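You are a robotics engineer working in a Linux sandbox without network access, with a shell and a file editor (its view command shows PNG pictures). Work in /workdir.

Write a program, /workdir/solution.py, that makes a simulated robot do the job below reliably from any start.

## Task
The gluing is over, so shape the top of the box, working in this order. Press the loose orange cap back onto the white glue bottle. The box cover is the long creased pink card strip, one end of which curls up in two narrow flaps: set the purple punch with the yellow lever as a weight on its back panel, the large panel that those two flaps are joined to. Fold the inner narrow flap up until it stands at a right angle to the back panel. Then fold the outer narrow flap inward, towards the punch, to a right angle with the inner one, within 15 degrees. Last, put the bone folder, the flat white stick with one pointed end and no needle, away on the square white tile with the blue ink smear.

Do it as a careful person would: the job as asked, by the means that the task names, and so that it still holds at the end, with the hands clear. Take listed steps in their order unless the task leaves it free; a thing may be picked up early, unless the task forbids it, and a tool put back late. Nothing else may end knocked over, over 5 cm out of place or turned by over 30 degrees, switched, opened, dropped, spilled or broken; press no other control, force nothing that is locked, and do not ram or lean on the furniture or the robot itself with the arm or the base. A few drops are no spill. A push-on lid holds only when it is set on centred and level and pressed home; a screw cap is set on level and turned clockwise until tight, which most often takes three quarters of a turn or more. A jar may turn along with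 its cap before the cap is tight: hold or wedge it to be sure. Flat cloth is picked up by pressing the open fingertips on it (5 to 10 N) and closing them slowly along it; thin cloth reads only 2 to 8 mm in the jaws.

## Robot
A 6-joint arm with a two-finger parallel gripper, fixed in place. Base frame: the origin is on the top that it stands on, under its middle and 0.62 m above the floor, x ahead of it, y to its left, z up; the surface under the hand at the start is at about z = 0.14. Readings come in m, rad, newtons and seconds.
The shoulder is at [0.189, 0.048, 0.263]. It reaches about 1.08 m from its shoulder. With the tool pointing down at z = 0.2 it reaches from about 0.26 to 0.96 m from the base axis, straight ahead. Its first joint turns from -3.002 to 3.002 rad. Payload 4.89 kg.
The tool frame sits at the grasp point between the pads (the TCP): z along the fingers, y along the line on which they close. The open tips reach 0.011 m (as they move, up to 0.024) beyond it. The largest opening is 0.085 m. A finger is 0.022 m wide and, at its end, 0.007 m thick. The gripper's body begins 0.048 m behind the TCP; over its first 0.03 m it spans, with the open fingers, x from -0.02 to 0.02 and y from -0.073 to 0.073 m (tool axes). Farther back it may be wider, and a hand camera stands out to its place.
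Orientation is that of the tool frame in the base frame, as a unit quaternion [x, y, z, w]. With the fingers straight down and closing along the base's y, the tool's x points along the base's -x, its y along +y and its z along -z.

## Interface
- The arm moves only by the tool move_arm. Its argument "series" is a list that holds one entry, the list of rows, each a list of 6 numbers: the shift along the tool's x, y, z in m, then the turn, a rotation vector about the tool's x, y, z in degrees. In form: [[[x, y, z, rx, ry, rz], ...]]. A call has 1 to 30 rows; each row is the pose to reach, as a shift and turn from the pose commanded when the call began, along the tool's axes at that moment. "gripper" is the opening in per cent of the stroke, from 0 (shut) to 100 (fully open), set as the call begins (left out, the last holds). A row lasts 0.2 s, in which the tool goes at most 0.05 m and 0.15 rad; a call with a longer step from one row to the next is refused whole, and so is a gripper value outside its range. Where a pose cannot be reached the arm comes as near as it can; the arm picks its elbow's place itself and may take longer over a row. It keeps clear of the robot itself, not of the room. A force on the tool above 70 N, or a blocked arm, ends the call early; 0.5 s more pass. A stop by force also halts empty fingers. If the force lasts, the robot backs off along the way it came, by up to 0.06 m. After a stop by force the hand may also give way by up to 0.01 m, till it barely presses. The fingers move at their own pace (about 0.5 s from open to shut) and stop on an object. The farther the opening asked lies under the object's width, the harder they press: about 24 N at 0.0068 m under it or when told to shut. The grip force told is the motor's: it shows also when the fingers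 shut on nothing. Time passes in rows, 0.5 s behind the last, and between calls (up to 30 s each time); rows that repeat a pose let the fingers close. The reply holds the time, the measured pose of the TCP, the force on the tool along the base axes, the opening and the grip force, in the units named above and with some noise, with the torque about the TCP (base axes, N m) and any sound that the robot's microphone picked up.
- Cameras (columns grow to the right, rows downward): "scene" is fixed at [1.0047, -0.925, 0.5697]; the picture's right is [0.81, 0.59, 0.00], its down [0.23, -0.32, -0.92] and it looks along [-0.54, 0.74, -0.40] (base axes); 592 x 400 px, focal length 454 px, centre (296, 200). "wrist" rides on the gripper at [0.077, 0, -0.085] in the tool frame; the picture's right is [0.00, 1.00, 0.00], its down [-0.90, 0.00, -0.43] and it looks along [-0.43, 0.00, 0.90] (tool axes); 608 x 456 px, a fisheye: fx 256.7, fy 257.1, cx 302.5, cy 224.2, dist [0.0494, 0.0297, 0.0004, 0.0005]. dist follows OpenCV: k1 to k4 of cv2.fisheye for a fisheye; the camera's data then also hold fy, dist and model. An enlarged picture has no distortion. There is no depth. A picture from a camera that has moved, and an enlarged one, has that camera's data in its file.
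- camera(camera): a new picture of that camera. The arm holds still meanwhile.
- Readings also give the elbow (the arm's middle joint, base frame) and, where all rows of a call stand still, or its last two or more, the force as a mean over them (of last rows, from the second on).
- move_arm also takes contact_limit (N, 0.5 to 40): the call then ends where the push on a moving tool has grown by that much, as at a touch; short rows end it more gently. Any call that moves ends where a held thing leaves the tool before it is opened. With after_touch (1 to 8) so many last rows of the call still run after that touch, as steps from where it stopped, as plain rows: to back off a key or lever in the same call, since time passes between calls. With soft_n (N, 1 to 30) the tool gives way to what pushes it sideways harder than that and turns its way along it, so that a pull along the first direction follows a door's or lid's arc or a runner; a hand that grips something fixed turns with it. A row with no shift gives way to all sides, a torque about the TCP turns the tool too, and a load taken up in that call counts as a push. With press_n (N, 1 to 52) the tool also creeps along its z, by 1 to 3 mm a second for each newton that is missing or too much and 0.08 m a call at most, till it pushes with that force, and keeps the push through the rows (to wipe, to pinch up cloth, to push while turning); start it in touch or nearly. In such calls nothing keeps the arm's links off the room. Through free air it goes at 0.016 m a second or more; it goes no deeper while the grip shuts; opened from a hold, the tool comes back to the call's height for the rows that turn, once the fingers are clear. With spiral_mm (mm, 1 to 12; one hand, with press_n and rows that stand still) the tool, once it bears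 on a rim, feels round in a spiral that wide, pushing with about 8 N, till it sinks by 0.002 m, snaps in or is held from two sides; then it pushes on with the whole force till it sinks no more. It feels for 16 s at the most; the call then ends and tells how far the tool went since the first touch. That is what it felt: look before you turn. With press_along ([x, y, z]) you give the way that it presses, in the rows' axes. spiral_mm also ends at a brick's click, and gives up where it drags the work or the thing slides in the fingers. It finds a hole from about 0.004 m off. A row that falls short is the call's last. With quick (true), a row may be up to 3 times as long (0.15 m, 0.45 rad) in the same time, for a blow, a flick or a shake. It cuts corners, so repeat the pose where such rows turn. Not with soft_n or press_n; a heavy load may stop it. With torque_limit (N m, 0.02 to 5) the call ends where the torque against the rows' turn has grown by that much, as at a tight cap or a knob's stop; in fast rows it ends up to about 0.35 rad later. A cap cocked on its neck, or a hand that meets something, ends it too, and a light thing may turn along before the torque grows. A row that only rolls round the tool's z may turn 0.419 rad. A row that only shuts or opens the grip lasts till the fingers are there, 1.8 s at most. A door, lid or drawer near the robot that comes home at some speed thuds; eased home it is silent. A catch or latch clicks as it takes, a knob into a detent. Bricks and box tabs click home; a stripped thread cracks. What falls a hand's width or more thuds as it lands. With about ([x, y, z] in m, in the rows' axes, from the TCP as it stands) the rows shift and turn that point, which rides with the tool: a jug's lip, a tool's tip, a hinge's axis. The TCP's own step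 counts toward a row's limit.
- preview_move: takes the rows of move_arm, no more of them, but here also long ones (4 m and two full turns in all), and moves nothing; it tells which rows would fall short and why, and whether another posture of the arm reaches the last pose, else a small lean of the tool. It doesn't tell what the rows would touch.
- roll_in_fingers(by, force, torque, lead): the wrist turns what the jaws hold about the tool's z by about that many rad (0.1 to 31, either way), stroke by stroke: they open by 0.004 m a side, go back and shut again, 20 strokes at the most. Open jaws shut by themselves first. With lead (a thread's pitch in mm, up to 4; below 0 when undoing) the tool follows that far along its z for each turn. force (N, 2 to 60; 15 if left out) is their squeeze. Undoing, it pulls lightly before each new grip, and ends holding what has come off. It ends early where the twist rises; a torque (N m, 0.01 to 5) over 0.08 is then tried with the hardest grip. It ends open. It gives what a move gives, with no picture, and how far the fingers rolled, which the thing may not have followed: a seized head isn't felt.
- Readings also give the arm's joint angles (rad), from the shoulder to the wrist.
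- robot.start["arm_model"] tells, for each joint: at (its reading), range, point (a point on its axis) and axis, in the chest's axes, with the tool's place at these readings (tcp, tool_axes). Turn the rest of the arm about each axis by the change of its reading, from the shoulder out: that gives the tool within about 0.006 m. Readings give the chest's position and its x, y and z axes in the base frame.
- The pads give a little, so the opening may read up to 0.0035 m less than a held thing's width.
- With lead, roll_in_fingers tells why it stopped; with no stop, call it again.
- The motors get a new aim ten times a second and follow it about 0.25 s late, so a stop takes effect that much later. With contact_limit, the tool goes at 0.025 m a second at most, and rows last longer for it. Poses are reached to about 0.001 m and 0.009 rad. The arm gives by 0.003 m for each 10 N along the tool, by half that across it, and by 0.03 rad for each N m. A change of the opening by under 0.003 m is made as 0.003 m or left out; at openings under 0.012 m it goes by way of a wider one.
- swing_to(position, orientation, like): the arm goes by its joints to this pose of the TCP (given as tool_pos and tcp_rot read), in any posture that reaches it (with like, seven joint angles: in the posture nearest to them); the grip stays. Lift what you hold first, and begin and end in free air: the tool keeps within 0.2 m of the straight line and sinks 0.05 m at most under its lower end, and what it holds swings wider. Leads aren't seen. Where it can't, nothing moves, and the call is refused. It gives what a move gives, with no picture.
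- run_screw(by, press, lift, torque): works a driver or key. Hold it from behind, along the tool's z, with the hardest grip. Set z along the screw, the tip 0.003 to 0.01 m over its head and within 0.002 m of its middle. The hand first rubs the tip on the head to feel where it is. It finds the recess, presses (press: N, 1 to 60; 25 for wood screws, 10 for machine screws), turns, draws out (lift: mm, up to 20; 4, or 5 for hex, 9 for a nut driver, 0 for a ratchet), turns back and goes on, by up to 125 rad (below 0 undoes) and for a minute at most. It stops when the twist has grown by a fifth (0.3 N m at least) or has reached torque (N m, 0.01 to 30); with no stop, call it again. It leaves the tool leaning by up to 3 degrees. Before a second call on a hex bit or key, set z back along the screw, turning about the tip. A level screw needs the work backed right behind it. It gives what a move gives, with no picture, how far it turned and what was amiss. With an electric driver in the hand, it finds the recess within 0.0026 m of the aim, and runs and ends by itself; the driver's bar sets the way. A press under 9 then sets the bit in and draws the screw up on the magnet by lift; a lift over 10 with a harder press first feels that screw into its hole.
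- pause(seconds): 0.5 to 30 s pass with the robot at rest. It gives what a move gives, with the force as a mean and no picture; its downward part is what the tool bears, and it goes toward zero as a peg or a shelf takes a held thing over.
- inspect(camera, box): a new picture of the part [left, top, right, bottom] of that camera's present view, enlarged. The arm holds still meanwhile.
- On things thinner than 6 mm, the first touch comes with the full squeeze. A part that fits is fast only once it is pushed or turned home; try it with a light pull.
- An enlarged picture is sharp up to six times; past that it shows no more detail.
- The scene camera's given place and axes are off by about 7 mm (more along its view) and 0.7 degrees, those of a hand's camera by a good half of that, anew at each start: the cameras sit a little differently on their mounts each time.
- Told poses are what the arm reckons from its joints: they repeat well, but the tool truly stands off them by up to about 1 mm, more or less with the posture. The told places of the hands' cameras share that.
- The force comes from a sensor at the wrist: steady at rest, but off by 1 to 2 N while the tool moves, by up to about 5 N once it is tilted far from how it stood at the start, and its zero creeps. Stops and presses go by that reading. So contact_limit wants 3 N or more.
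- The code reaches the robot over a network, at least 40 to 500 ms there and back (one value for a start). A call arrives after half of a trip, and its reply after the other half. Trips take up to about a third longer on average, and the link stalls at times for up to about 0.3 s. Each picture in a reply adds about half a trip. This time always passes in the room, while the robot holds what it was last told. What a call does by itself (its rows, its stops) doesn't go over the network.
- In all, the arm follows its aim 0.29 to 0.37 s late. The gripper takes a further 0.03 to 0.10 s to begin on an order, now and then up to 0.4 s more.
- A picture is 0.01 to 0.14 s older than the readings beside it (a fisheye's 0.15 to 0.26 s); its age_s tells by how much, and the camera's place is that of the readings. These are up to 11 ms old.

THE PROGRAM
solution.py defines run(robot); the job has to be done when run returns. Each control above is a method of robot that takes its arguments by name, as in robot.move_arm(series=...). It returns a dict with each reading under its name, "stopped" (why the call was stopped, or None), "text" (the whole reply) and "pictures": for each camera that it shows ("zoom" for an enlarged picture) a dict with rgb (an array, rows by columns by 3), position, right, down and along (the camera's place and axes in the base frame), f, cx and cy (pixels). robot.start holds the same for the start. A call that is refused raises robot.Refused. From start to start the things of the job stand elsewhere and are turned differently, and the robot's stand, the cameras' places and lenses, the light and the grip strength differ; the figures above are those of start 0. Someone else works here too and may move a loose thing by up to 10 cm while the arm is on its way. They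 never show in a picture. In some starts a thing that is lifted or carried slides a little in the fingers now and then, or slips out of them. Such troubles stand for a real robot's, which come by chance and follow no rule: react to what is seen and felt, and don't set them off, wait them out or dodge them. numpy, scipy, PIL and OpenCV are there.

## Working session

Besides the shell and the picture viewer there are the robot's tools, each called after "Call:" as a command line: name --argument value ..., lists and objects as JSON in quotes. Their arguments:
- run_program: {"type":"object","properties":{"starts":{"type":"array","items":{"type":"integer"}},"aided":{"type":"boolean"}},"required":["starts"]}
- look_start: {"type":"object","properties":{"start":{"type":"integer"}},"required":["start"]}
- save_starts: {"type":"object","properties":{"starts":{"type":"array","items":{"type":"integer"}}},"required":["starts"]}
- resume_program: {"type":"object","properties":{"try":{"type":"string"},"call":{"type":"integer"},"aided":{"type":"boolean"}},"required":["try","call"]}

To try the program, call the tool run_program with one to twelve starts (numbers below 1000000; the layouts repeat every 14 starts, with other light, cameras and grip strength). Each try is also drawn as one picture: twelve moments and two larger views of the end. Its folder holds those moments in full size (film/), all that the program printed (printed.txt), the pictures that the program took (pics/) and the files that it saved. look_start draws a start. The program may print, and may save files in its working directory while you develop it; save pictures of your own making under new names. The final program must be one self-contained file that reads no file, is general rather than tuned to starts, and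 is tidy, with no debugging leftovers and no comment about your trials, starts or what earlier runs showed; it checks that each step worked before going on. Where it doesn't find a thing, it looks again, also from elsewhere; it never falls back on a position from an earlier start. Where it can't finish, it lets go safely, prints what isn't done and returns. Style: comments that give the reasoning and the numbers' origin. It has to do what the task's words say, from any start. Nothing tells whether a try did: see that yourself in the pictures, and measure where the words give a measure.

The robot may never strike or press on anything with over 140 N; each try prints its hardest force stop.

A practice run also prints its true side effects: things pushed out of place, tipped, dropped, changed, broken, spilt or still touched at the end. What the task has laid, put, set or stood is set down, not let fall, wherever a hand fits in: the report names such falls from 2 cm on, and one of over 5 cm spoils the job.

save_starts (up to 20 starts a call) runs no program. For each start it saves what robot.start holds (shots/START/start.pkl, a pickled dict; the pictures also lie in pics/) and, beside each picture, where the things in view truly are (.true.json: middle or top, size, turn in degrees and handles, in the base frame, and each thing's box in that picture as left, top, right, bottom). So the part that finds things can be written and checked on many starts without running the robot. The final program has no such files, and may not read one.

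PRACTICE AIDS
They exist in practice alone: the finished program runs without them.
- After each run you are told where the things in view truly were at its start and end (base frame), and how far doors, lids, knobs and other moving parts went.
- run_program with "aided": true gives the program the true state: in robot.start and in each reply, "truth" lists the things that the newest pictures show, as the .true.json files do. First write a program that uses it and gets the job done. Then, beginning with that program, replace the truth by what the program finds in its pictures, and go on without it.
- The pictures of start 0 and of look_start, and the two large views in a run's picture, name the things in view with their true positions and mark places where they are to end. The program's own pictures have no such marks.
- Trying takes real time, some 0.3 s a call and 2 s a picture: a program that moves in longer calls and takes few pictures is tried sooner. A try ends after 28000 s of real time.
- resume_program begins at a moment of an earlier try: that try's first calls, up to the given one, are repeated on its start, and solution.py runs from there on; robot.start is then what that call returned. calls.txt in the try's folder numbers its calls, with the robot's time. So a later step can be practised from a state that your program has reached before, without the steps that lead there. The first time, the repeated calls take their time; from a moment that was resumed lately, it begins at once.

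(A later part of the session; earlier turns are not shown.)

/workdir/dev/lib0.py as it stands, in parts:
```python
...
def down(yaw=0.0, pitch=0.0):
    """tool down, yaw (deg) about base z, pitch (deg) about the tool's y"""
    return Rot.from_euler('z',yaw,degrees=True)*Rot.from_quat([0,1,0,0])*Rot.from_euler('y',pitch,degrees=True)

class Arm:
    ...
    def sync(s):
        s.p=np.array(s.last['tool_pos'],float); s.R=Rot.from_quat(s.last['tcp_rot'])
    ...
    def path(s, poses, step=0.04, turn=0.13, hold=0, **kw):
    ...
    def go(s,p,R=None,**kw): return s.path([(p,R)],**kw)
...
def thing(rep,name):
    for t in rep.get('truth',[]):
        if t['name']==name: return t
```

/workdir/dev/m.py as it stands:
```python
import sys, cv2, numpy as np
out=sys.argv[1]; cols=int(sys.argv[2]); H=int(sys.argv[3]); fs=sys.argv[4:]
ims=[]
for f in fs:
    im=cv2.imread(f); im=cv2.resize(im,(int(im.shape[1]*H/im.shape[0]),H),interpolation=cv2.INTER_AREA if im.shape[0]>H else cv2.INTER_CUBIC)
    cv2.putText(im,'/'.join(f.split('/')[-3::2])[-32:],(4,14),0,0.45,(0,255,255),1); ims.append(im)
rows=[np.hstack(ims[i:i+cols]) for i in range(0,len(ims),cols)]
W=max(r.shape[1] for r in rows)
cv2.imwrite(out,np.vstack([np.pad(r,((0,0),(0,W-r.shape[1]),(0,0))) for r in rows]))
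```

```bash
cd /workdir; head -24 runs/003_start0/printed.txt | cut -c1-420; ls runs/003_start0/pics/*.png; python3 dev/m.py dev/a.png 4 400 $(ls runs/003_start0/pics/*.png | tail -n +3)
```

```text
{'name': 'glue bottle cap', 'centre': [0.8, -0.35, 0.155], 'size': [0.017, 0.017, 0.03], 'yaw': 0.0, 'tilt': 0, 'foot_top_z': [0.14, 0.17]} {'name': 'glue bottle', 'centre': [0.727, -0.264, 0.206], 'size': [0.035, 0.035, 0.132], 'yaw': 100.0, 'tilt': 0, 'foot_top_z': [0.14, 0.272]}
down 9.4 [0.7991, -0.35, 0.1762] [0.8, 0.5, -0.3] 0.0473 0.1 None ['mean force: [0.87, 0.05, -0.69]']
grip 12.2 [0.7997, -0.3495, 0.1765] [0.0, -0.6, 2.0] 0.0168 23.7 None ['mean force: [0.58, -0.03, 0.1]']
up 14.9 [0.7995, -0.349, 0.3194] [0.6, 0.0, 0.0] 0.0168 24.3 None []
over 17.1 [0.7269, -0.2637, 0.3197] [0.5, 0.1, -0.6] 0.0168 23.7 None ['mean force: [0.19, 0.44, -0.67]']
{'name': 'glue bottle cap', 'centre': [0.728, -0.265, 0.298], 'size': [0.017, 0.017, 0.03], 'yaw': 0.0, 'tilt': 0, 'foot_top_z': [0.283, 0.313]}
press 23.3 [0.7266, -0.2637, 0.2839] [0.2, 0.3, 0.5] 0.0168 23.5 stopped in row 15: the force on the tool changed by as much as was asked; the commanded pose now lies on the row's line, as far along as the tool got ["stopped in row 15: the force on the tool changed by as much as was asked; the commanded pose now lies on the row's line, as far along as the tool got"]
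{'name': 'glue bottle cap', 'centre': [0.728, -0.265, 0.263], 'size': [0.017, 0.017, 0.03], 'yaw': 0.0, 'tilt': 0, 'foot_top_z': [0.248, 0.278]} {'name': 'glue bottle', 'centre': [0.727, -0.264, 0.206], 'size': [0.035, 0.035, 0.132], 'yaw': 100.0, 'tilt': 1, 'foot_top_z': [0.14, 0.272]}
press 25.9 [0.7269, -0.2637, 0.2839] [0.0, -0.1, 0.9] 0.0168 23.2 stopped in row 4: the force on the tool changed by as much as was asked; the commanded pose now lies on the row's line, as far along as the tool got ["stopped in row 4: the force on the tool changed by as much as was asked; the commanded pose now lies on the row's line, as far along as the tool got"]
{'name': 'glue bottle cap', 'centre': [0.728, -0.265, 0.263], 'size': [0.017, 0.017, 0.03], 'yaw': 0.0, 'tilt': 0, 'foot_top_z': [0.248, 0.278]} {'name': 'glue bottle', 'centre': [0.728, -0.264, 0.206], 'size': [0.035, 0.035, 0.132], 'yaw': 100.0, 'tilt': 1, 'foot_top_z': [0.14, 0.272]}
press 28.6 [0.7274, -0.2638, 0.2828] [0.0, -0.2, -1.3] 0.0168 24.2 stopped in row 5: the force on the tool changed by as much as was asked; the commanded pose now lies on the row's line, as far along as the tool got ['heard: snap', "stopped in row 5: the force on the tool changed by as much as was asked; the commanded pose now lies on the row's line, as far along as the tool got"]
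{'name': 'glue bottle cap', 'centre': [0.729, -0.265, 0.262], 'size': [0.017, 0.017, 0.03], 'yaw': 0.0, 'tilt': 0, 'foot_top_z': [0.247, 0.277]} {'name': 'glue bottle', 'centre': [0.728, -0.265, 0.207], 'size': [0.035, 0.035, 0.132], 'yaw': 100.0, 'tilt': 0, 'foot_top_z': [0.14, 0.273]}
press 31.5 [0.7272, -0.2641, 0.2817] [0.1, 0.6, -1.1] 0.0168 23.7 stopped in row 5: the force on the tool changed by as much as was asked; the commanded pose now lies on the row's line, as far along as the tool got ["stopped in row 5: the force on the tool changed by as much as was asked; the commanded pose now lies on the row's line, as far along as the tool got"]
{'name': 'glue bottle cap', 'centre': [0.728, -0.265, 0.262], 'size': [0.017, 0.017, 0.03], 'yaw': 0.0, 'tilt': 1, 'foot_top_z': [0.247, 0.277]} {'name': 'glue bottle', 'centre': [0.728, -0.265, 0.206], 'size': [0.035, 0.035, 0.132], 'yaw': 100.0, 'tilt': 1, 'foot_top_z': [0.14, 0.273]}
open 34.2 [0.7269, -0.2635, 0.2822] [0.4, 0.5, -0.4] 0.0401 0.0 None ['mean force: [0.38, 0.33, -0.76]']
{'name': 'glue bottle cap', 'centre': [0.727, -0.265, 0.262], 'size': [0.017, 0.017, 0.03], 'yaw': 0.0, 'tilt': 0, 'foot_top_z': [0.247, 0.277]} {'name': 'glue bottle', 'centre': [0.727, -0.265, 0.206], 'size': [0.035, 0.035, 0.132], 'yaw': 100.0, 'tilt': 0, 'foot_top_z': [0.14, 0.272]}
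touch 41.3 [0.7266, -0.263, 0.3001] [0.2, 0.0, 1.0] 0.0 14.5 stopped in row 9: the force on the tool changed by as much as was asked; the commanded pose now lies on the row's line, as far along as the tool got ["stopped in row 9: the force on the tool changed by as much as was asked; the commanded pose now lies on the row's line, as far along as the tool got"]
press 45.1 [0.7276, -0.264, 0.2997] [-4.3, 3.0, 44.7] 0.0 13.7 None ['mean force: [-3.32, 2.58, 37.34]']
{'name': 'glue bottle cap', 'centre': [0.727, -0.265, 0.262], 'size': [0.017, 0.017, 0.03], 'yaw': 0.0, 'tilt': 0, 'foot_top_z': [0.247, 0.277]} {'name': 'glue bottle', 'centre': [0.727, -0.265, 0.206], 'size': [0.035, 0.035, 0.132], 'yaw': 100.0, 'tilt': 0, 'foot_top_z': [0.14, 0.272]}
down 54.8 [0.6841, -0.3748, 0.1502] [-1.8, 2.1, 16.1] 0.0859 0.9 None []
grip 56.9 [0.685, -0.3759, 0.1567] [2.3, 0.1, 28.0] 0.0689 23.5 None ['mean force: [0.98, 1.39, 24.89]']
up 59.8 [0.6828, -0.3746, 0.1861] [0.7, 0.2, -1.8] 0.0689 22.9 None ['mean force: [0.38, 0.0, -1.6]']
set 65.4 [0.6595, -0.4693, 0.1575] [0.9, -0.2, 0.4] 0.0689 22.8 stopped in row 3: the force on the tool changed by as much as was asked; the commanded pose now lies on the row's line, as far along as the tool got ["stopped in row 3: the force on the tool changed by as much as was asked; the commanded pose now lies on the row's line, as far along as the tool got"]
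open 67.3 [0.6586, -0.4684, 0.1564] [0.4, 0.2, -0.2] 0.0852 0.1 None ['mean force: [0.43, 0.18, -0.48]']
runs/003_start0/pics/000_scene.png
runs/003_start0/pics/000_wrist.png
runs/003_start0/pics/002_wrist.png
runs/003_start0/pics/005_wrist.png
runs/003_start0/pics/009_wrist.png
runs/003_start0/pics/012_wrist.png
runs/003_start0/pics/014_zoom.png
runs/003_start0/pics/015_zoom.png
runs/003_start0/pics/018_zoom.png
runs/003_start0/pics/020_zoom.png
runs/003_start0/pics/023_zoom.png
runs/003_start0/pics/025_zoom.png
runs/003_start0/pics/030_zoom.png
runs/003_start0/pics/036_zoom.png
runs/003_start0/pics/040_wrist.png
runs/003_start0/pics/043_wrist.png
runs/003_start0/pics/053_wrist.png
```

View /workdir/dev/a.png

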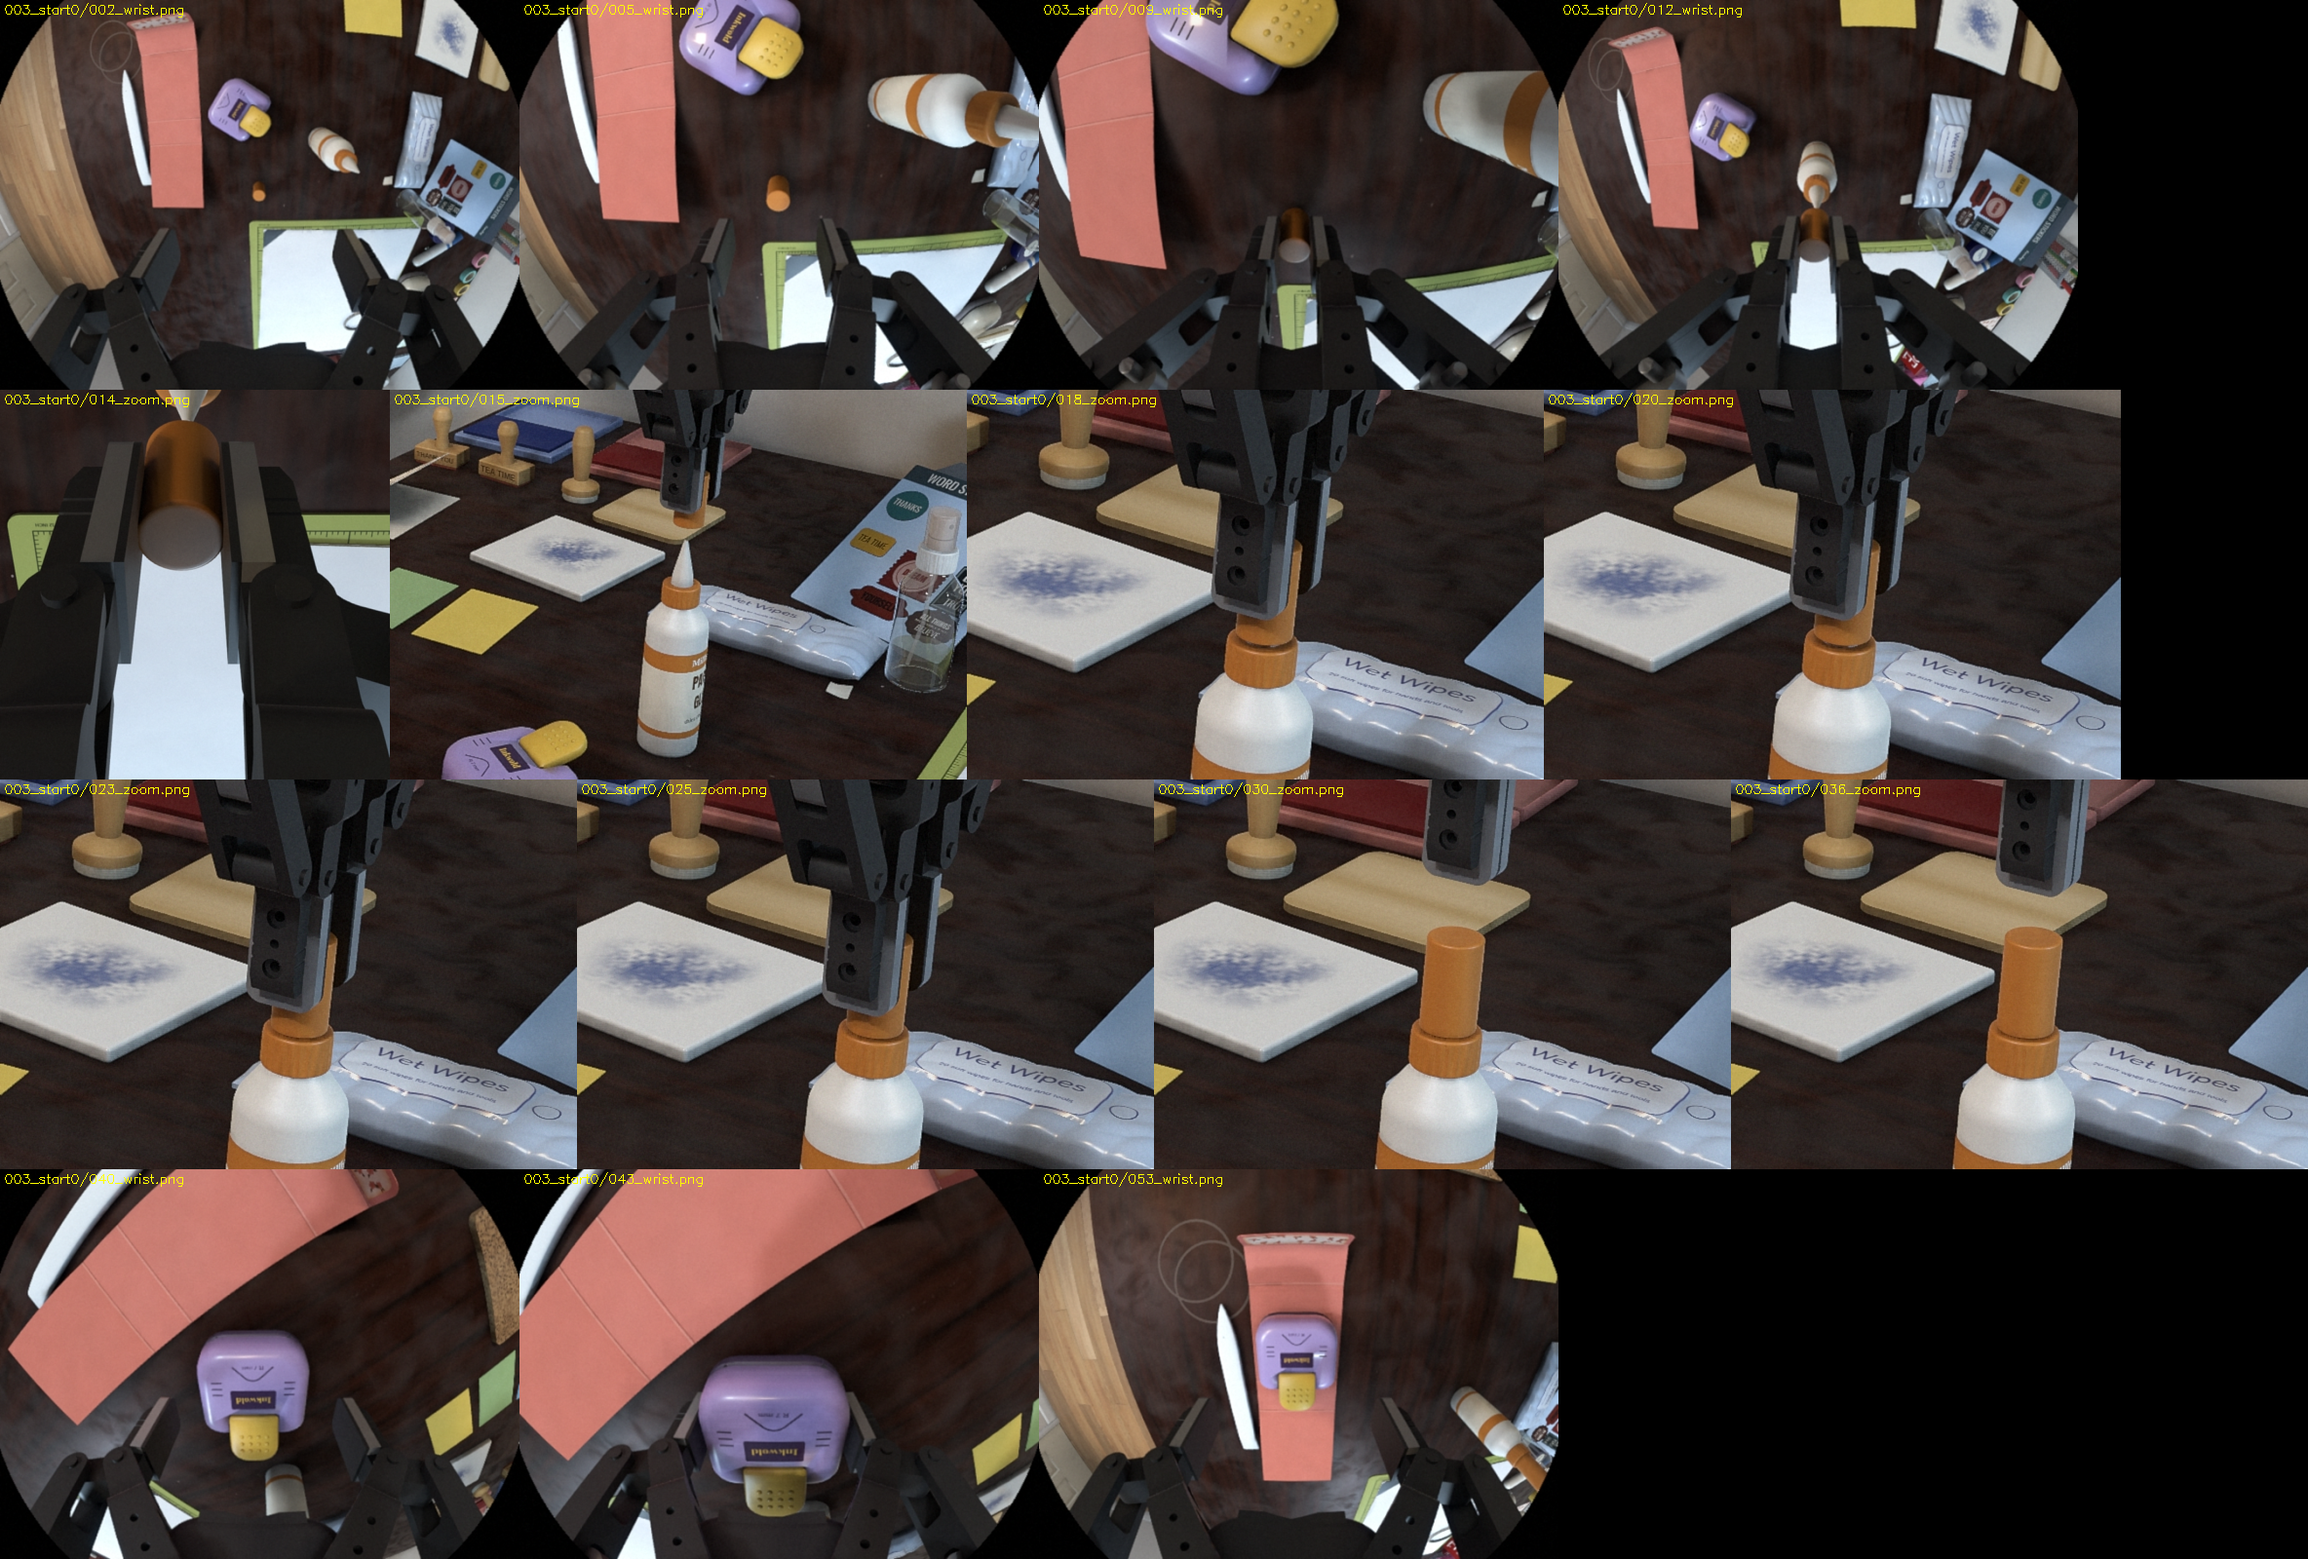

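```bash
cd /workdir; cat >> dev/lib0.py <<'E'
def brief(tag,r): print(tag,r['time_s'],r['tool_pos'],r['ft_force'],r['gripper_width'],r['gripper_force'],r['stopped'],[l for l in r['text'].split('\n') if l.startswith(('heard','mean'))])
def fl(tag,r):
    a=thing(r,'box top flap'); b=thing(r,'flowered closing flap'); p=thing(r,'box cover back panel'); u=thing(r,'corner punch')
    print(tag,r.get('time_s'),r.get('tool_pos'),r.get('ft_force'),'a',a and a['now'],'b',b and b['now'],a and a['pivot'],p and p['yaw'],u and u['centre'])
E
cat dev/lib0.py > solution.py; cat >> solution.py <<'E'
def run(robot):
    a=Arm(robot)
    H=np.array([0.604,-0.471,0.1405])
    R=down(0,-25)
    print(R.as_matrix())
    off=R.apply([-0.011,0,0.024])
    def arc(t,r=0.030): t=np.radians(t); return H+r*np.array([-np.cos(t),0,np.sin(t)])-off
    a.go(H+[-0.07,0,0.07]-off,R,gripper=0); a.sync()
    fl('s',robot.camera(camera='scene'))
    a.go(H+[-0.055,0,0.007]-off,R); a.sync()
    robot.inspect(camera='scene',box=[180,220,330,330])
    fl('in',a.go(arc(12),step=0.005))
    cur=12
    for top in (40,60,80,90,100,110,120,130):
        for t in list(range(cur+10,top,10))+[top]:
            fl(f'  push {t}',a.path([(arc(t-5),R),(arc(t),R)],hold=1))
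        if top in(60,90,120): robot.inspect(camera='scene',box=[180,220,330,330]); robot.camera(camera='scene')
        cur=max(12,top-50)
        fl(f'rel {top}',a.path([(arc(t),R) for t in range(top-5,cur-1,-5)],hold=3))
        fl(f'    wait',robot.pause(seconds=3))
    fl(f'    wait',robot.pause(seconds=30))
    robot.inspect(camera='scene',box=[180,220,330,330])
E
```

```text
(no output)
```

Call:
resume_program --try "runs/003_start0" --call 41 --aided true

```text
start 0: the program ran to its end; ended at 253 s after 74 calls; force stops 0; side effects: none; picture: runs/004_start0/film.png
truly, at the start (base frame, m): glue bottle middle [0.727, -0.264, 0.206], turned 100.0 degrees; corner punch middle [0.685, -0.376, 0.155], turned -34.0 degrees; box cover back panel top [0.65, -0.47, 0.141], turned 90.0 degrees; box top flap middle [0.588, -0.47, 0.147], turned to 21.9 degrees (shut 90.0, open 0.0); flowered closing flap middle [0.569, -0.47, 0.166], turned to 57.0 degrees (shut 90.0, open 0.0); bone folder middle [0.707, -0.532, 0.143], turned -177.0 degrees; ink mixing tile middle [0.547, -0.067, 0.144], turned -98.0 degrees; cork piercing mat middle [0.41, -0.335, 0.143], turned 2.0 degrees; gift card blank middle [0.343, -0.2, 0.14], turned 2.0 degrees; gift card blank middle [0.411, -0.196, 0.14], turned -3.0 degrees; gift card blank middle [0.479, -0.2, 0.14], turned 1.0 degrees
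truly, at the end (base frame, m): glue bottle middle [0.727, -0.265, 0.206], turned 100.0 degrees; corner punch middle [0.661, -0.471, 0.156], turned -90.0 degrees; box cover back panel top [0.651, -0.471, 0.141], turned 90.0 degrees; box top flap middle [0.616, -0.471, 0.154], turned to 127.0 degrees (shut 90.0, open 0.0); flowered closing flap middle [0.636, -0.471, 0.176], turned to 15.5 degrees (shut 90.0, open 0.0); bone folder middle [0.707, -0.532, 0.143], turned -177.0 degrees; ink mixing tile middle [0.547, -0.067, 0.144], turned -98.0 degrees; box cover middle [0.651, -0.471, 0.14], turned 90.0 degrees; corner punch lever middle [0.688, -0.471, 0.175], turned to -0.0 degrees (shut 0.0, open 30.0); box bottom flap middle [0.715, -0.471, 0.142], turned to 4.7 degrees (shut 90.0, open 0.0); box front flap middle [0.776, -0.471, 0.156], turned to 11.6 degrees (shut 90.0, open 0.0); cork piercing mat middle [0.41, -0.335, 0.143], turned 2.0 degrees; glue bottle cap middle [0.727, -0.265, 0.262], turned 0.0 degrees; gift card blank middle [0.547, -0.196, 0.14], turned 4.0 degrees; gift card blank middle [0.479, -0.2, 0.14], turned 1.0 degrees; gift card blank middle [0.411, -0.196, 0.14], turned -3.0 degrees
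truly, parts that move: box top flap turns from 90 (shut) to 0 (open) degrees: 21.9 at the start, 21.6 to 127.2 on the way, 127 at the end; flowered closing flap turns from 90 (shut) to 0 (open) degrees: 57 at the start, 15.5 to 57 on the way, 15.5 at the end; corner punch lever turns from 0 (shut) to 30 (open) degrees: -0 at the start, -0 to -0 on the way, -0 at the end; box front flap turns from 90 (shut) to 0 (open) degrees: 12 at the start, 11.6 to 12 on the way, 11.6 at the end; box bottom flap turns from 90 (shut) to 0 (open) degrees: 5.4 at the start, 4.7 to 5.5 on the way, 4.7 at the end; spray button slides from 0 (shut) to 6 (open) mm: -0 at the start, -0 to -0 on the way, -0 at the end
b 57.0 [0.604, -0.471, 0.14] 90.0 [0.66, -0.47, 0.156]
  push 110 175.2 [0.5936, -0.471, 0.1837] [1.1, -0.2, -0.6] a 109.5 b 57.0 [0.604, -0.471, 0.14] 90.0 [0.66, -0.47, 0.156]
rel 110 178.9 [0.5686, -0.471, 0.1817] [1.2, -0.3, -0.9] a 109.5 b 57.0 [0.604, -0.471, 0.14] 90.0 [0.66, -0.47, 0.156]
    wait 182.9 [0.5686, -0.471, 0.1817] [1.2, 0.1, -0.8] a 109.5 b 57.0 [0.604, -0.471, 0.14] 90.0 [0.66, -0.47, 0.156]
  push 70 184.8 [0.5726, -0.471, 0.1845] [0.8, 0.1, -0.6] a 109.5 b 57.0 [0.604, -0.471, 0.14] 90.0 [0.66, -0.47, 0.156]
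  push 80 186.7 [0.5776, -0.4712, 0.1853] [0.3, 0.4, -0.8] a 109.5 b 57.0 [0.604, -0.471, 0.14] 90.0 [0.66, -0.47, 0.156]
  push 90 188.4 [0.5831, -0.4707, 0.1853] [1.0, -0.1, 0.4] a 109.5 b 57.0 [0.604, -0.471, 0.14] 90.0 [0.66, -0.47, 0.156]
  push 100 190.2 [0.5883, -0.471, 0.1853] [0.1, 0.1, -0.8] a 109.5 b 57.0 [0.604, -0.471, 0.14] 90.0 [0.66, -0.47, 0.156]
  push 110 192.0 [0.5931, -0.4709, 0.1846] [0.2, 0.0, -0.8] a 109.5 b 57.0 [0.604, -0.471, 0.14] 90.0 [0.66, -0.47, 0.156]
  push 120 193.7 [0.5977, -0.4709, 0.1813] [0.9, 0.2, -0.1] a 119.2 b 56.8 [0.604, -0.471, 0.14] 90.0 [0.66, -0.47, 0.156]
rel 120 199.0 [0.573, -0.4705, 0.1844] [1.5, -0.5, -0.3] a 119.1 b 56.7 [0.604, -0.471, 0.14] 90.0 [0.66, -0.47, 0.156]
    wait 203.0 [0.573, -0.4705, 0.1844] [1.7, -0.2, -0.1] a 119.1 b 56.7 [0.604, -0.471, 0.14] 90.0 [0.66, -0.47, 0.156]
  push 80 204.7 [0.5777, -0.4705, 0.1852] [0.8, 0.2, -0.3] a 119.1 b 56.7 [0.604, -0.471, 0.14] 90.0 [0.66, -0.47, 0.156]
  push 90 206.5 [0.5827, -0.4709, 0.1853] [0.5, -0.2, -0.8] a 119.1 b 56.7 [0.604, -0.471, 0.14] 90.0 [0.66, -0.47, 0.156]
  push 100 208.2 [0.5883, -0.4708, 0.1853] [0.6, -0.2, -0.7] a 119.1 b 56.7 [0.604, -0.471, 0.14] 90.0 [0.66, -0.47, 0.156]
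  push 110 210.0 [0.5934, -0.4709, 0.1836] [0.7, -0.5, -0.5] a 119.1 b 56.7 [0.604, -0.471, 0.14] 90.0 [0.66, -0.47, 0.156]
  push 120 211.8 [0.598, -0.4708, 0.1816] [0.9, 0.0, -0.1] a 119.4 b 56.4 [0.604, -0.471, 0.14] 90.0 [0.66, -0.471, 0.156]
  push 130 213.5 [0.602, -0.4714, 0.1791] [0.5, -0.4, 0.0] a 127.2 b 16.0 [0.605, -0.471, 0.14] 90.0 [0.661, -0.471, 0.156]
rel 130 217.2 [0.578, -0.4706, 0.1851] [1.0, -0.4, -0.7] a 127.0 b 15.5 [0.605, -0.471, 0.14] 90.0 [0.661, -0.471, 0.156]
    wait 221.2 [0.578, -0.4706, 0.1851] [1.3, -0.3, -1.2] a 127.0 b 15.5 [0.605, -0.471, 0.14] 90.0 [0.661, -0.471, 0.156]
    wait 252.2 [0.578, -0.4706, 0.1851] [1.0, -0.1, -0.6] a 127.0 b 15.5 [0.605, -0.471, 0.14] 90.0 [0.661, -0.471, 0.156]
```

```bash
cd /workdir; head -36 runs/004_start0/printed.txt | cut -c1-120;  python3 dev/m.py dev/a.png 3 330 $(ls runs/004_start0/pics/*zoom.png | tail -n 5)
```

```text
[[-0.90630779  0.          0.42261826]
 [ 0.          1.          0.        ]
 [-0.42261826  0.         -0.90630779]]
s None None None a 21.6 b 57.0 [0.604, -0.471, 0.14] 90.0 [0.66, -0.47, 0.156]
in 77.1 [0.5532, -0.4716, 0.1662] [-4.0, 0.8, 8.7] a 21.6 b 57.0 [0.604, -0.471, 0.14] 90.0 [0.66, -0.47, 0.156]
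  push 22 78.8 [0.5564, -0.471, 0.1668] [0.6, -0.4, 0.1] a 27.6 b 57.0 [0.604, -0.471, 0.14] 90.0 [0.66, -0.47, 0.156]
  push 32 80.6 [0.5586, -0.4711, 0.172] [1.0, 0.0, -0.5] a 35.7 b 57.0 [0.604, -0.471, 0.14] 90.0 [0.66, -0.47, 0.156]
  push 40 82.3 [0.5606, -0.4706, 0.1756] [1.3, 0.0, -0.5] a 42.1 b 57.0 [0.604, -0.471, 0.14] 90.0 [0.66, -0.47, 0.156]
rel 40 85.1 [0.5555, -0.4712, 0.166] [1.8, 1.4, 4.6] a 42.1 b 57.0 [0.604, -0.471, 0.14] 90.0 [0.66, -0.47, 0.156]
    wait 89.1 [0.5555, -0.4712, 0.166] [1.6, 1.4, 4.6] a 42.1 b 57.0 [0.604, -0.471, 0.14] 90.0 [0.66, -0.47, 0.156]
  push 22 90.8 [0.5555, -0.4709, 0.167] [1.3, -0.1, -1.1] a 42.1 b 57.0 [0.604, -0.471, 0.14] 90.0 [0.66, -0.47, 0.156]
  push 32 92.5 [0.5584, -0.4714, 0.1718] [1.3, 0.0, -0.9] a 42.1 b 57.0 [0.604, -0.471, 0.14] 90.0 [0.66, -0.47, 0.156]
  push 42 94.3 [0.5612, -0.4708, 0.1765] [0.4, 0.3, 0.0] a 43.9 b 57.0 [0.604, -0.471, 0.14] 90.0 [0.66, -0.47, 0.156]
  push 52 96.0 [0.5651, -0.4712, 0.1793] [0.8, 0.3, -0.2] a 51.8 b 57.0 [0.604, -0.471, 0.14] 90.0 [0.66, -0.47, 0.156]
  push 60 97.8 [0.5684, -0.471, 0.1818] [1.3, 0.3, -0.6] a 59.0 b 57.0 [0.604, -0.471, 0.14] 90.0 [0.66, -0.47, 0.156]
rel 60 102.8 [0.5553, -0.471, 0.166] [3.4, 0.2, 3.9] a 59.0 b 57.0 [0.604, -0.471, 0.14] 90.0 [0.66, -0.47, 0.156]
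    wait 106.8 [0.5552, -0.471, 0.166] [3.6, -0.1, 3.7] a 59.0 b 57.0 [0.604, -0.471, 0.14] 90.0 [0.66, -0.47, 0.156]
  push 22 108.5 [0.5563, -0.4711, 0.1671] [1.4, 0.1, -0.2] a 59.0 b 57.0 [0.604, -0.471, 0.14] 90.0 [0.66, -0.47, 0.156]
  push 32 110.2 [0.5583, -0.4709, 0.1724] [0.4, -0.7, -0.8] a 59.0 b 57.0 [0.604, -0.471, 0.14] 90.0 [0.66, -0.47, 0.156
  push 42 112.0 [0.5616, -0.4708, 0.1764] [1.2, -0.4, -0.8] a 59.0 b 57.0 [0.604, -0.471, 0.14] 90.0 [0.66, -0.47, 0.156
  push 52 113.8 [0.5653, -0.4712, 0.18] [1.0, 0.4, -0.3] a 59.0 b 57.0 [0.604, -0.471, 0.14] 90.0 [0.66, -0.47, 0.156]
  push 62 115.5 [0.5698, -0.4708, 0.1827] [1.0, -0.2, -1.2] a 61.2 b 57.0 [0.604, -0.471, 0.14] 90.0 [0.66, -0.47, 0.156
  push 72 117.2 [0.5743, -0.4706, 0.1849] [0.3, -0.3, -0.7] a 70.9 b 57.0 [0.604, -0.471, 0.14] 90.0 [0.66, -0.47, 0.156
  push 80 119.0 [0.5784, -0.4713, 0.1857] [0.8, 0.3, 0.0] a 78.4 b 57.0 [0.604, -0.471, 0.14] 90.0 [0.66, -0.47, 0.156]
rel 80 122.7 [0.5574, -0.4714, 0.1707] [1.0, -0.1, -0.4] a 78.4 b 57.0 [0.604, -0.471, 0.14] 90.0 [0.66, -0.47, 0.156]
    wait 126.8 [0.5575, -0.4714, 0.1708] [1.1, 0.0, -0.2] a 78.4 b 57.0 [0.604, -0.471, 0.14] 90.0 [0.66, -0.47, 0.156]
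  push 40 128.5 [0.5606, -0.4708, 0.1756] [1.2, -0.2, -1.0] a 78.4 b 57.0 [0.604, -0.471, 0.14] 90.0 [0.66, -0.47, 0.156
  push 50 130.2 [0.5643, -0.4707, 0.1786] [1.2, -0.5, -0.7] a 78.4 b 57.0 [0.604, -0.471, 0.14] 90.0 [0.66, -0.47, 0.156
  push 60 132.0 [0.5681, -0.4713, 0.1817] [0.9, 0.4, -1.0] a 78.4 b 57.0 [0.604, -0.471, 0.14] 90.0 [0.66, -0.47, 0.156]
  push 70 133.7 [0.5729, -0.4708, 0.1841] [0.9, -0.3, -0.4] a 78.4 b 57.0 [0.604, -0.471, 0.14] 90.0 [0.66, -0.47, 0.156
  push 80 135.4 [0.5779, -0.4709, 0.1859] [1.2, 0.1, -0.3] a 78.4 b 57.0 [0.604, -0.471, 0.14] 90.0 [0.66, -0.47, 0.156]
  push 90 137.2 [0.5834, -0.4704, 0.1856] [0.6, -0.8, -0.7] a 88.3 b 57.0 [0.604, -0.471, 0.14] 90.0 [0.66, -0.47, 0.156
rel 90 142.4 [0.5604, -0.4713, 0.1758] [1.5, -0.3, -0.4] a 88.3 b 57.0 [0.604, -0.471, 0.14] 90.0 [0.66, -0.47, 0.156]
    wait 146.4 [0.5605, -0.4713, 0.1759] [1.2, -0.5, -0.6] a 88.3 b 57.0 [0.604, -0.471, 0.14] 90.0 [0.66, -0.47, 0.156]
  push 50 148.2 [0.5643, -0.4711, 0.1785] [0.9, -0.5, -0.3] a 88.3 b 57.0 [0.604, -0.471, 0.14] 90.0 [0.66, -0.47, 0.156
  push 60 150.0 [0.568, -0.4714, 0.1818] [1.1, 0.1, -1.1] a 88.3 b 57.0 [0.604, -0.471, 0.14] 90.0 [0.66, -0.47, 0.156]
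```

View /workdir/dev/a.png

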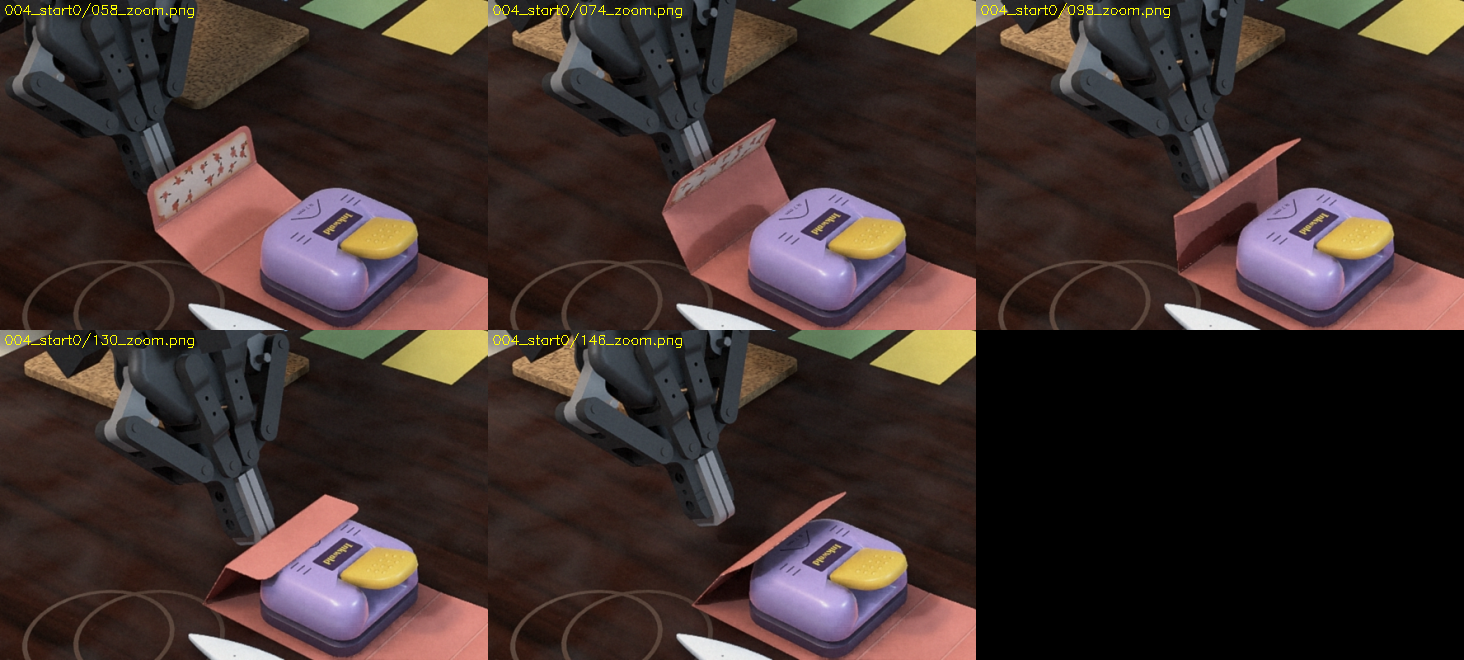

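```bash
cd /workdir; cat dev/lib0.py > solution.py; cat >> solution.py <<'E'
def run(robot):
    a=Arm(robot)
    H=np.array([0.604,-0.471,0.1405])
    R=down(0,-18)
    off=R.apply([-0.011,0,0.024])
    def arc(t,r=0.030): t=np.radians(t); return H+r*np.array([-np.cos(t),0,np.sin(t)])-off
    a.go(H+[-0.06,0,0.07]-off,R,gripper=0); a.sync()
    fl('s',robot.camera(camera='scene'))
    a.go(H+[-0.045,0,0.0165]-off,R); a.sync()
    for t,r in [(26,0.038),(30,0.037),(35,0.036),(40,0.035),(50,0.034),(60,0.032),(70,0.031),(80,0.030),(85,0.030),(91,0.030)]:
        fl(f'  push {t}',a.go(arc(t,r),step=0.003,hold=1))
    a.go(arc(91)+[-0.015,0,0]); a.go(arc(91)+[-0.015,0,0.05])
    R=down(0,0); off=R.apply([0,0,0.024]); C=H+[0,0,0.035]
    def arc2(b,r=0.027): b=np.radians(b); return C+r*np.array([np.sin(b),0,np.cos(b)])-off
    a.go(arc2(50)+[0,0,0.02],R); a.sync()
    for b in (50,55,60,65,70,75,80,85,88,90):
        fl(f'  press {b}',a.go(arc2(b),step=0.003,hold=1))
    robot.inspect(camera='scene',box=[180,220,330,330])
    fl('up',a.go(arc2(90)+[0,0,0.05]))
    robot.inspect(camera='scene',box=[180,220,330,330])
    a.go([0.62,-0.47,0.26],down(0),gripper=100); robot.camera(camera='wrist')
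    a.go([0.615,-0.50,0.22],down(90,-20)); robot.camera(camera='wrist')
    a.go([0.615,-0.54,0.20],down(90,-30)); robot.camera(camera='wrist')
    # hand's outline, seen square-on by the scene camera
    sc=robot.start['pictures'].get('scene') if robot.start.get('pictures') else None
    P=np.array([1.0047,-0.925,0.5697]); al=np.array([-0.5383,0.7428,-0.3981])
    p=np.array([0.62,-0.42,0.40])
    for yaw,g in((126-90,100),(126,100),(126,50),(126,0)):
        a.go(p,down(yaw-180 if yaw==126 else yaw),gripper=g,hold=3)
        r=robot.inspect(camera='scene',box=[190,0,410,200]); print(a.last['tool_pos'],a.last['tcp_rot'],a.last['gripper_width'])
E
```

```text
(no output)
```

Call:
resume_program --try "runs/003_start0" --call 41 --aided true

```text
start 0: the program ran to its end; ended at 141 s after 43 calls; force stops 0; side effects: none; picture: runs/005_start0/film.png
truly, at the start (base frame, m): glue bottle middle [0.727, -0.264, 0.206], turned 100.0 degrees; corner punch middle [0.685, -0.376, 0.155], turned -34.0 degrees; box cover back panel top [0.65, -0.47, 0.141], turned 90.0 degrees; box top flap middle [0.588, -0.47, 0.147], turned to 21.9 degrees (shut 90.0, open 0.0); flowered closing flap middle [0.569, -0.47, 0.166], turned to 57.0 degrees (shut 90.0, open 0.0); bone folder middle [0.707, -0.532, 0.143], turned -177.0 degrees; ink mixing tile middle [0.547, -0.067, 0.144], turned -98.0 degrees; cork piercing mat middle [0.41, -0.335, 0.143], turned 2.0 degrees; gift card blank middle [0.343, -0.2, 0.14], turned 2.0 degrees; gift card blank middle [0.411, -0.196, 0.14], turned -3.0 degrees; gift card blank middle [0.479, -0.2, 0.14], turned 1.0 degrees
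truly, at the end (base frame, m): glue bottle middle [0.727, -0.265, 0.206], turned 100.0 degrees; corner punch middle [0.672, -0.47, 0.156], turned -90.0 degrees; box cover back panel top [0.663, -0.471, 0.141], turned 90.0 degrees; box top flap middle [0.608, -0.471, 0.155], turned to 58.9 degrees (shut 90.0, open 0.0); flowered closing flap middle [0.611, -0.471, 0.173], turned to 108.8 degrees (shut 90.0, open 0.0); bone folder middle [0.707, -0.532, 0.143], turned -177.0 degrees; ink mixing tile middle [0.547, -0.067, 0.144], turned -98.0 degrees; glue bottle cap middle [0.727, -0.265, 0.262], turned 0.0 degrees; corner punch lever middle [0.699, -0.47, 0.175], turned to -0.0 degrees (shut 0.0, open 30.0); box cover middle [0.663, -0.471, 0.14], turned 90.0 degrees; box bottom flap middle [0.726, -0.471, 0.142], turned to 4.6 degrees (shut 90.0, open 0.0); box front flap middle [0.788, -0.471, 0.156], turned to 11.7 degrees (shut 90.0, open 0.0); cork piercing mat middle [0.41, -0.335, 0.143], turned 2.0 degrees; gift card blank middle [0.547, -0.196, 0.14], turned 4.0 degrees; gift card blank middle [0.479, -0.2, 0.14], turned 1.0 degrees; gift card blank middle [0.411, -0.196, 0.14], turned -3.0 degrees
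truly, parts that move: box top flap turns from 90 (shut) to 0 (open) degrees: 21.9 at the start, 21.6 to 63.4 on the way, 58.9 at the end; flowered closing flap turns from 90 (shut) to 0 (open) degrees: 57 at the start, 57 to 108.8 on the way, 108.8 at the end; corner punch lever turns from 0 (shut) to 30 (open) degrees: -0 at the start, -0 to -0 on the way, -0 at the end; box bottom flap turns from 90 (shut) to 0 (open) degrees: 5.4 at the start, 4.6 to 5.4 on the way, 4.6 at the end; box front flap turns from 90 (shut) to 0 (open) degrees: 11.9 at the start, 11.7 to 11.9 on the way, 11.7 at the end
.604, -0.471, 0.14] 90.0 [0.66, -0.47, 0.156]
  push 40 81.2 [0.5588, -0.4703, 0.183] [0.2, -0.2, 0.3] a 35.0 b 62.0 [0.605, -0.471, 0.14] 90.0 [0.661, -0.47, 0.156]
  push 50 83.1 [0.5641, -0.4711, 0.1867] [0.0, 1.1, 0.1] a 44.6 b 67.9 [0.606, -0.471, 0.14] 90.0 [0.661, -0.471, 0.156]
  push 60 85.1 [0.5696, -0.4707, 0.1885] [0.3, -0.8, 0.8] a 51.9 b 102.5 [0.606, -0.471, 0.14] 90.0 [0.662, -0.47, 0.156]
  push 70 86.8 [0.5756, -0.4709, 0.19] [-0.1, -0.3, 0.1] a 57.1 b 108.7 [0.61, -0.471, 0.14] 90.0 [0.665, -0.47, 0.156]
  push 80 88.6 [0.5808, -0.4709, 0.19] [1.1, -0.9, -0.5] a 57.3 b 108.7 [0.615, -0.471, 0.14] 90.0 [0.671, -0.471, 0.156]
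  push 85 90.1 [0.5838, -0.4711, 0.1912] [-0.6, 0.0, 2.0] a 61.3 b 108.7 [0.615, -0.471, 0.14] 90.0 [0.671, -0.471, 0.156]
  push 91 91.8 [0.5864, -0.4709, 0.1918] [-1.1, -0.1, 3.0] a 63.4 b 108.7 [0.617, -0.471, 0.14] 90.0 [0.672, -0.47, 0.156]
  press 50 99.3 [0.6246, -0.4722, 0.2168] [0.1, -0.1, 0.0] a 58.9 b 108.7 [0.617, -0.471, 0.14] 90.0 [0.672, -0.47, 0.156]
  press 55 100.8 [0.6255, -0.4716, 0.2149] [0.0, -0.2, -0.1] a 58.9 b 108.7 [0.617, -0.471, 0.14] 90.0 [0.672, -0.47, 0.156]
  press 60 102.4 [0.6269, -0.4716, 0.2128] [0.3, -0.1, 0.5] a 58.9 b 108.7 [0.617, -0.471, 0.14] 90.0 [0.672, -0.47, 0.156]
  press 65 104.0 [0.6283, -0.4716, 0.2109] [0.2, 0.3, -0.4] a 58.9 b 108.7 [0.617, -0.471, 0.14] 90.0 [0.672, -0.47, 0.156]
  press 70 105.5 [0.6292, -0.4711, 0.2088] [0.2, 0.0, -0.6] a 58.9 b 108.7 [0.617, -0.471, 0.14] 90.0 [0.672, -0.47, 0.156]
  press 75 107.0 [0.6297, -0.472, 0.2066] [0.4, 0.4, -0.6] a 58.9 b 108.7 [0.617, -0.471, 0.14] 90.0 [0.672, -0.47, 0.156]
  press 80 108.6 [0.6305, -0.4716, 0.2038] [-0.1, 0.3, -0.4] a 58.9 b 108.7 [0.617, -0.471, 0.14] 90.0 [0.672, -0.47, 0.156]
  press 85 110.2 [0.6304, -0.4716, 0.2018] [0.4, 0.4, -0.6] a 58.9 b 108.7 [0.617, -0.471, 0.14] 90.0 [0.672, -0.47, 0.156]
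  press 88 111.7 [0.6303, -0.4715, 0.1998] [0.4, 0.1, 0.3] a 58.9 b 108.8 [0.617, -0.471, 0.14] 90.0 [0.672, -0.47, 0.156]
  press 90 113.3 [0.6303, -0.4715, 0.1999] [0.2, 0.6, -0.2] a 58.9 b 108.8 [0.617, -0.471, 0.14] 90.0 [0.672, -0.47, 0.156]
up 115.5 [0.6303, -0.4716, 0.2491] [0.3, 0.6, -0.2] a 58.9 b 108.8 [0.617, -0.471, 0.14] 90.0 [0.672, -0.47, 0.156]
[0.6196, -0.4201, 0.3998] [-0.307, 0.952, -0.002, 0.0] 0.0852
[0.6196, -0.4202, 0.3995] [0.453, 0.891, -0.002, 0.001] 0.0852
[0.6196, -0.4202, 0.3995] [0.453, 0.891, -0.002, 0.001] 0.0425
[0.6196, -0.4201, 0.3994] [0.453, 0.891, -0.002, 0.001] 0.0
```

```bash
cd /workdir; cut -c1-140 runs/005_start0/printed.txt;  python3 dev/m.py dev/a.png 3 400 $(ls runs/005_start0/pics/*.png | tail -n 9)
```

```text
s None None None a 21.6 b 57.0 [0.604, -0.471, 0.14] 90.0 [0.66, -0.47, 0.156]
  push 26 76.1 [0.5521, -0.4706, 0.1774] [0.3, 0.1, -0.3] a 21.6 b 57.0 [0.604, -0.471, 0.14] 90.0 [0.66, -0.47, 0.156]
  push 30 77.7 [0.554, -0.4704, 0.1793] [0.8, -0.1, -0.6] a 25.2 b 57.7 [0.604, -0.471, 0.14] 90.0 [0.66, -0.47, 0.156]
  push 35 79.4 [0.5568, -0.4706, 0.1813] [0.3, -0.2, -0.1] a 31.7 b 60.6 [0.604, -0.471, 0.14] 90.0 [0.66, -0.47, 0.156]
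  push 40 81.2 [0.5588, -0.4703, 0.183] [0.2, -0.2, 0.3] a 35.0 b 62.0 [0.605, -0.471, 0.14] 90.0 [0.661, -0.47, 0.156]
  push 50 83.1 [0.5641, -0.4711, 0.1867] [0.0, 1.1, 0.1] a 44.6 b 67.9 [0.606, -0.471, 0.14] 90.0 [0.661, -0.471, 0.156]
  push 60 85.1 [0.5696, -0.4707, 0.1885] [0.3, -0.8, 0.8] a 51.9 b 102.5 [0.606, -0.471, 0.14] 90.0 [0.662, -0.47, 0.156]
  push 70 86.8 [0.5756, -0.4709, 0.19] [-0.1, -0.3, 0.1] a 57.1 b 108.7 [0.61, -0.471, 0.14] 90.0 [0.665, -0.47, 0.156]
  push 80 88.6 [0.5808, -0.4709, 0.19] [1.1, -0.9, -0.5] a 57.3 b 108.7 [0.615, -0.471, 0.14] 90.0 [0.671, -0.471, 0.156]
  push 85 90.1 [0.5838, -0.4711, 0.1912] [-0.6, 0.0, 2.0] a 61.3 b 108.7 [0.615, -0.471, 0.14] 90.0 [0.671, -0.471, 0.156]
  push 91 91.8 [0.5864, -0.4709, 0.1918] [-1.1, -0.1, 3.0] a 63.4 b 108.7 [0.617, -0.471, 0.14] 90.0 [0.672, -0.47, 0.156]
  press 50 99.3 [0.6246, -0.4722, 0.2168] [0.1, -0.1, 0.0] a 58.9 b 108.7 [0.617, -0.471, 0.14] 90.0 [0.672, -0.47, 0.156]
  press 55 100.8 [0.6255, -0.4716, 0.2149] [0.0, -0.2, -0.1] a 58.9 b 108.7 [0.617, -0.471, 0.14] 90.0 [0.672, -0.47, 0.156]
  press 60 102.4 [0.6269, -0.4716, 0.2128] [0.3, -0.1, 0.5] a 58.9 b 108.7 [0.617, -0.471, 0.14] 90.0 [0.672, -0.47, 0.156]
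  press 65 104.0 [0.6283, -0.4716, 0.2109] [0.2, 0.3, -0.4] a 58.9 b 108.7 [0.617, -0.471, 0.14] 90.0 [0.672, -0.47, 0.156]
  press 70 105.5 [0.6292, -0.4711, 0.2088] [0.2, 0.0, -0.6] a 58.9 b 108.7 [0.617, -0.471, 0.14] 90.0 [0.672, -0.47, 0.156]
  press 75 107.0 [0.6297, -0.472, 0.2066] [0.4, 0.4, -0.6] a 58.9 b 108.7 [0.617, -0.471, 0.14] 90.0 [0.672, -0.47, 0.156]
  press 80 108.6 [0.6305, -0.4716, 0.2038] [-0.1, 0.3, -0.4] a 58.9 b 108.7 [0.617, -0.471, 0.14] 90.0 [0.672, -0.47, 0.156]
  press 85 110.2 [0.6304, -0.4716, 0.2018] [0.4, 0.4, -0.6] a 58.9 b 108.7 [0.617, -0.471, 0.14] 90.0 [0.672, -0.47, 0.156]
  press 88 111.7 [0.6303, -0.4715, 0.1998] [0.4, 0.1, 0.3] a 58.9 b 108.8 [0.617, -0.471, 0.14] 90.0 [0.672, -0.47, 0.156]
  press 90 113.3 [0.6303, -0.4715, 0.1999] [0.2, 0.6, -0.2] a 58.9 b 108.8 [0.617, -0.471, 0.14] 90.0 [0.672, -0.47, 0.156]
up 115.5 [0.6303, -0.4716, 0.2491] [0.3, 0.6, -0.2] a 58.9 b 108.8 [0.617, -0.471, 0.14] 90.0 [0.672, -0.47, 0.156]
[0.6196, -0.4201, 0.3998] [-0.307, 0.952, -0.002, 0.0] 0.0852
[0.6196, -0.4202, 0.3995] [0.453, 0.891, -0.002, 0.001] 0.0852
[0.6196, -0.4202, 0.3995] [0.453, 0.891, -0.002, 0.001] 0.0425
[0.6196, -0.4201, 0.3994] [0.453, 0.891, -0.002, 0.001] 0.0
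```

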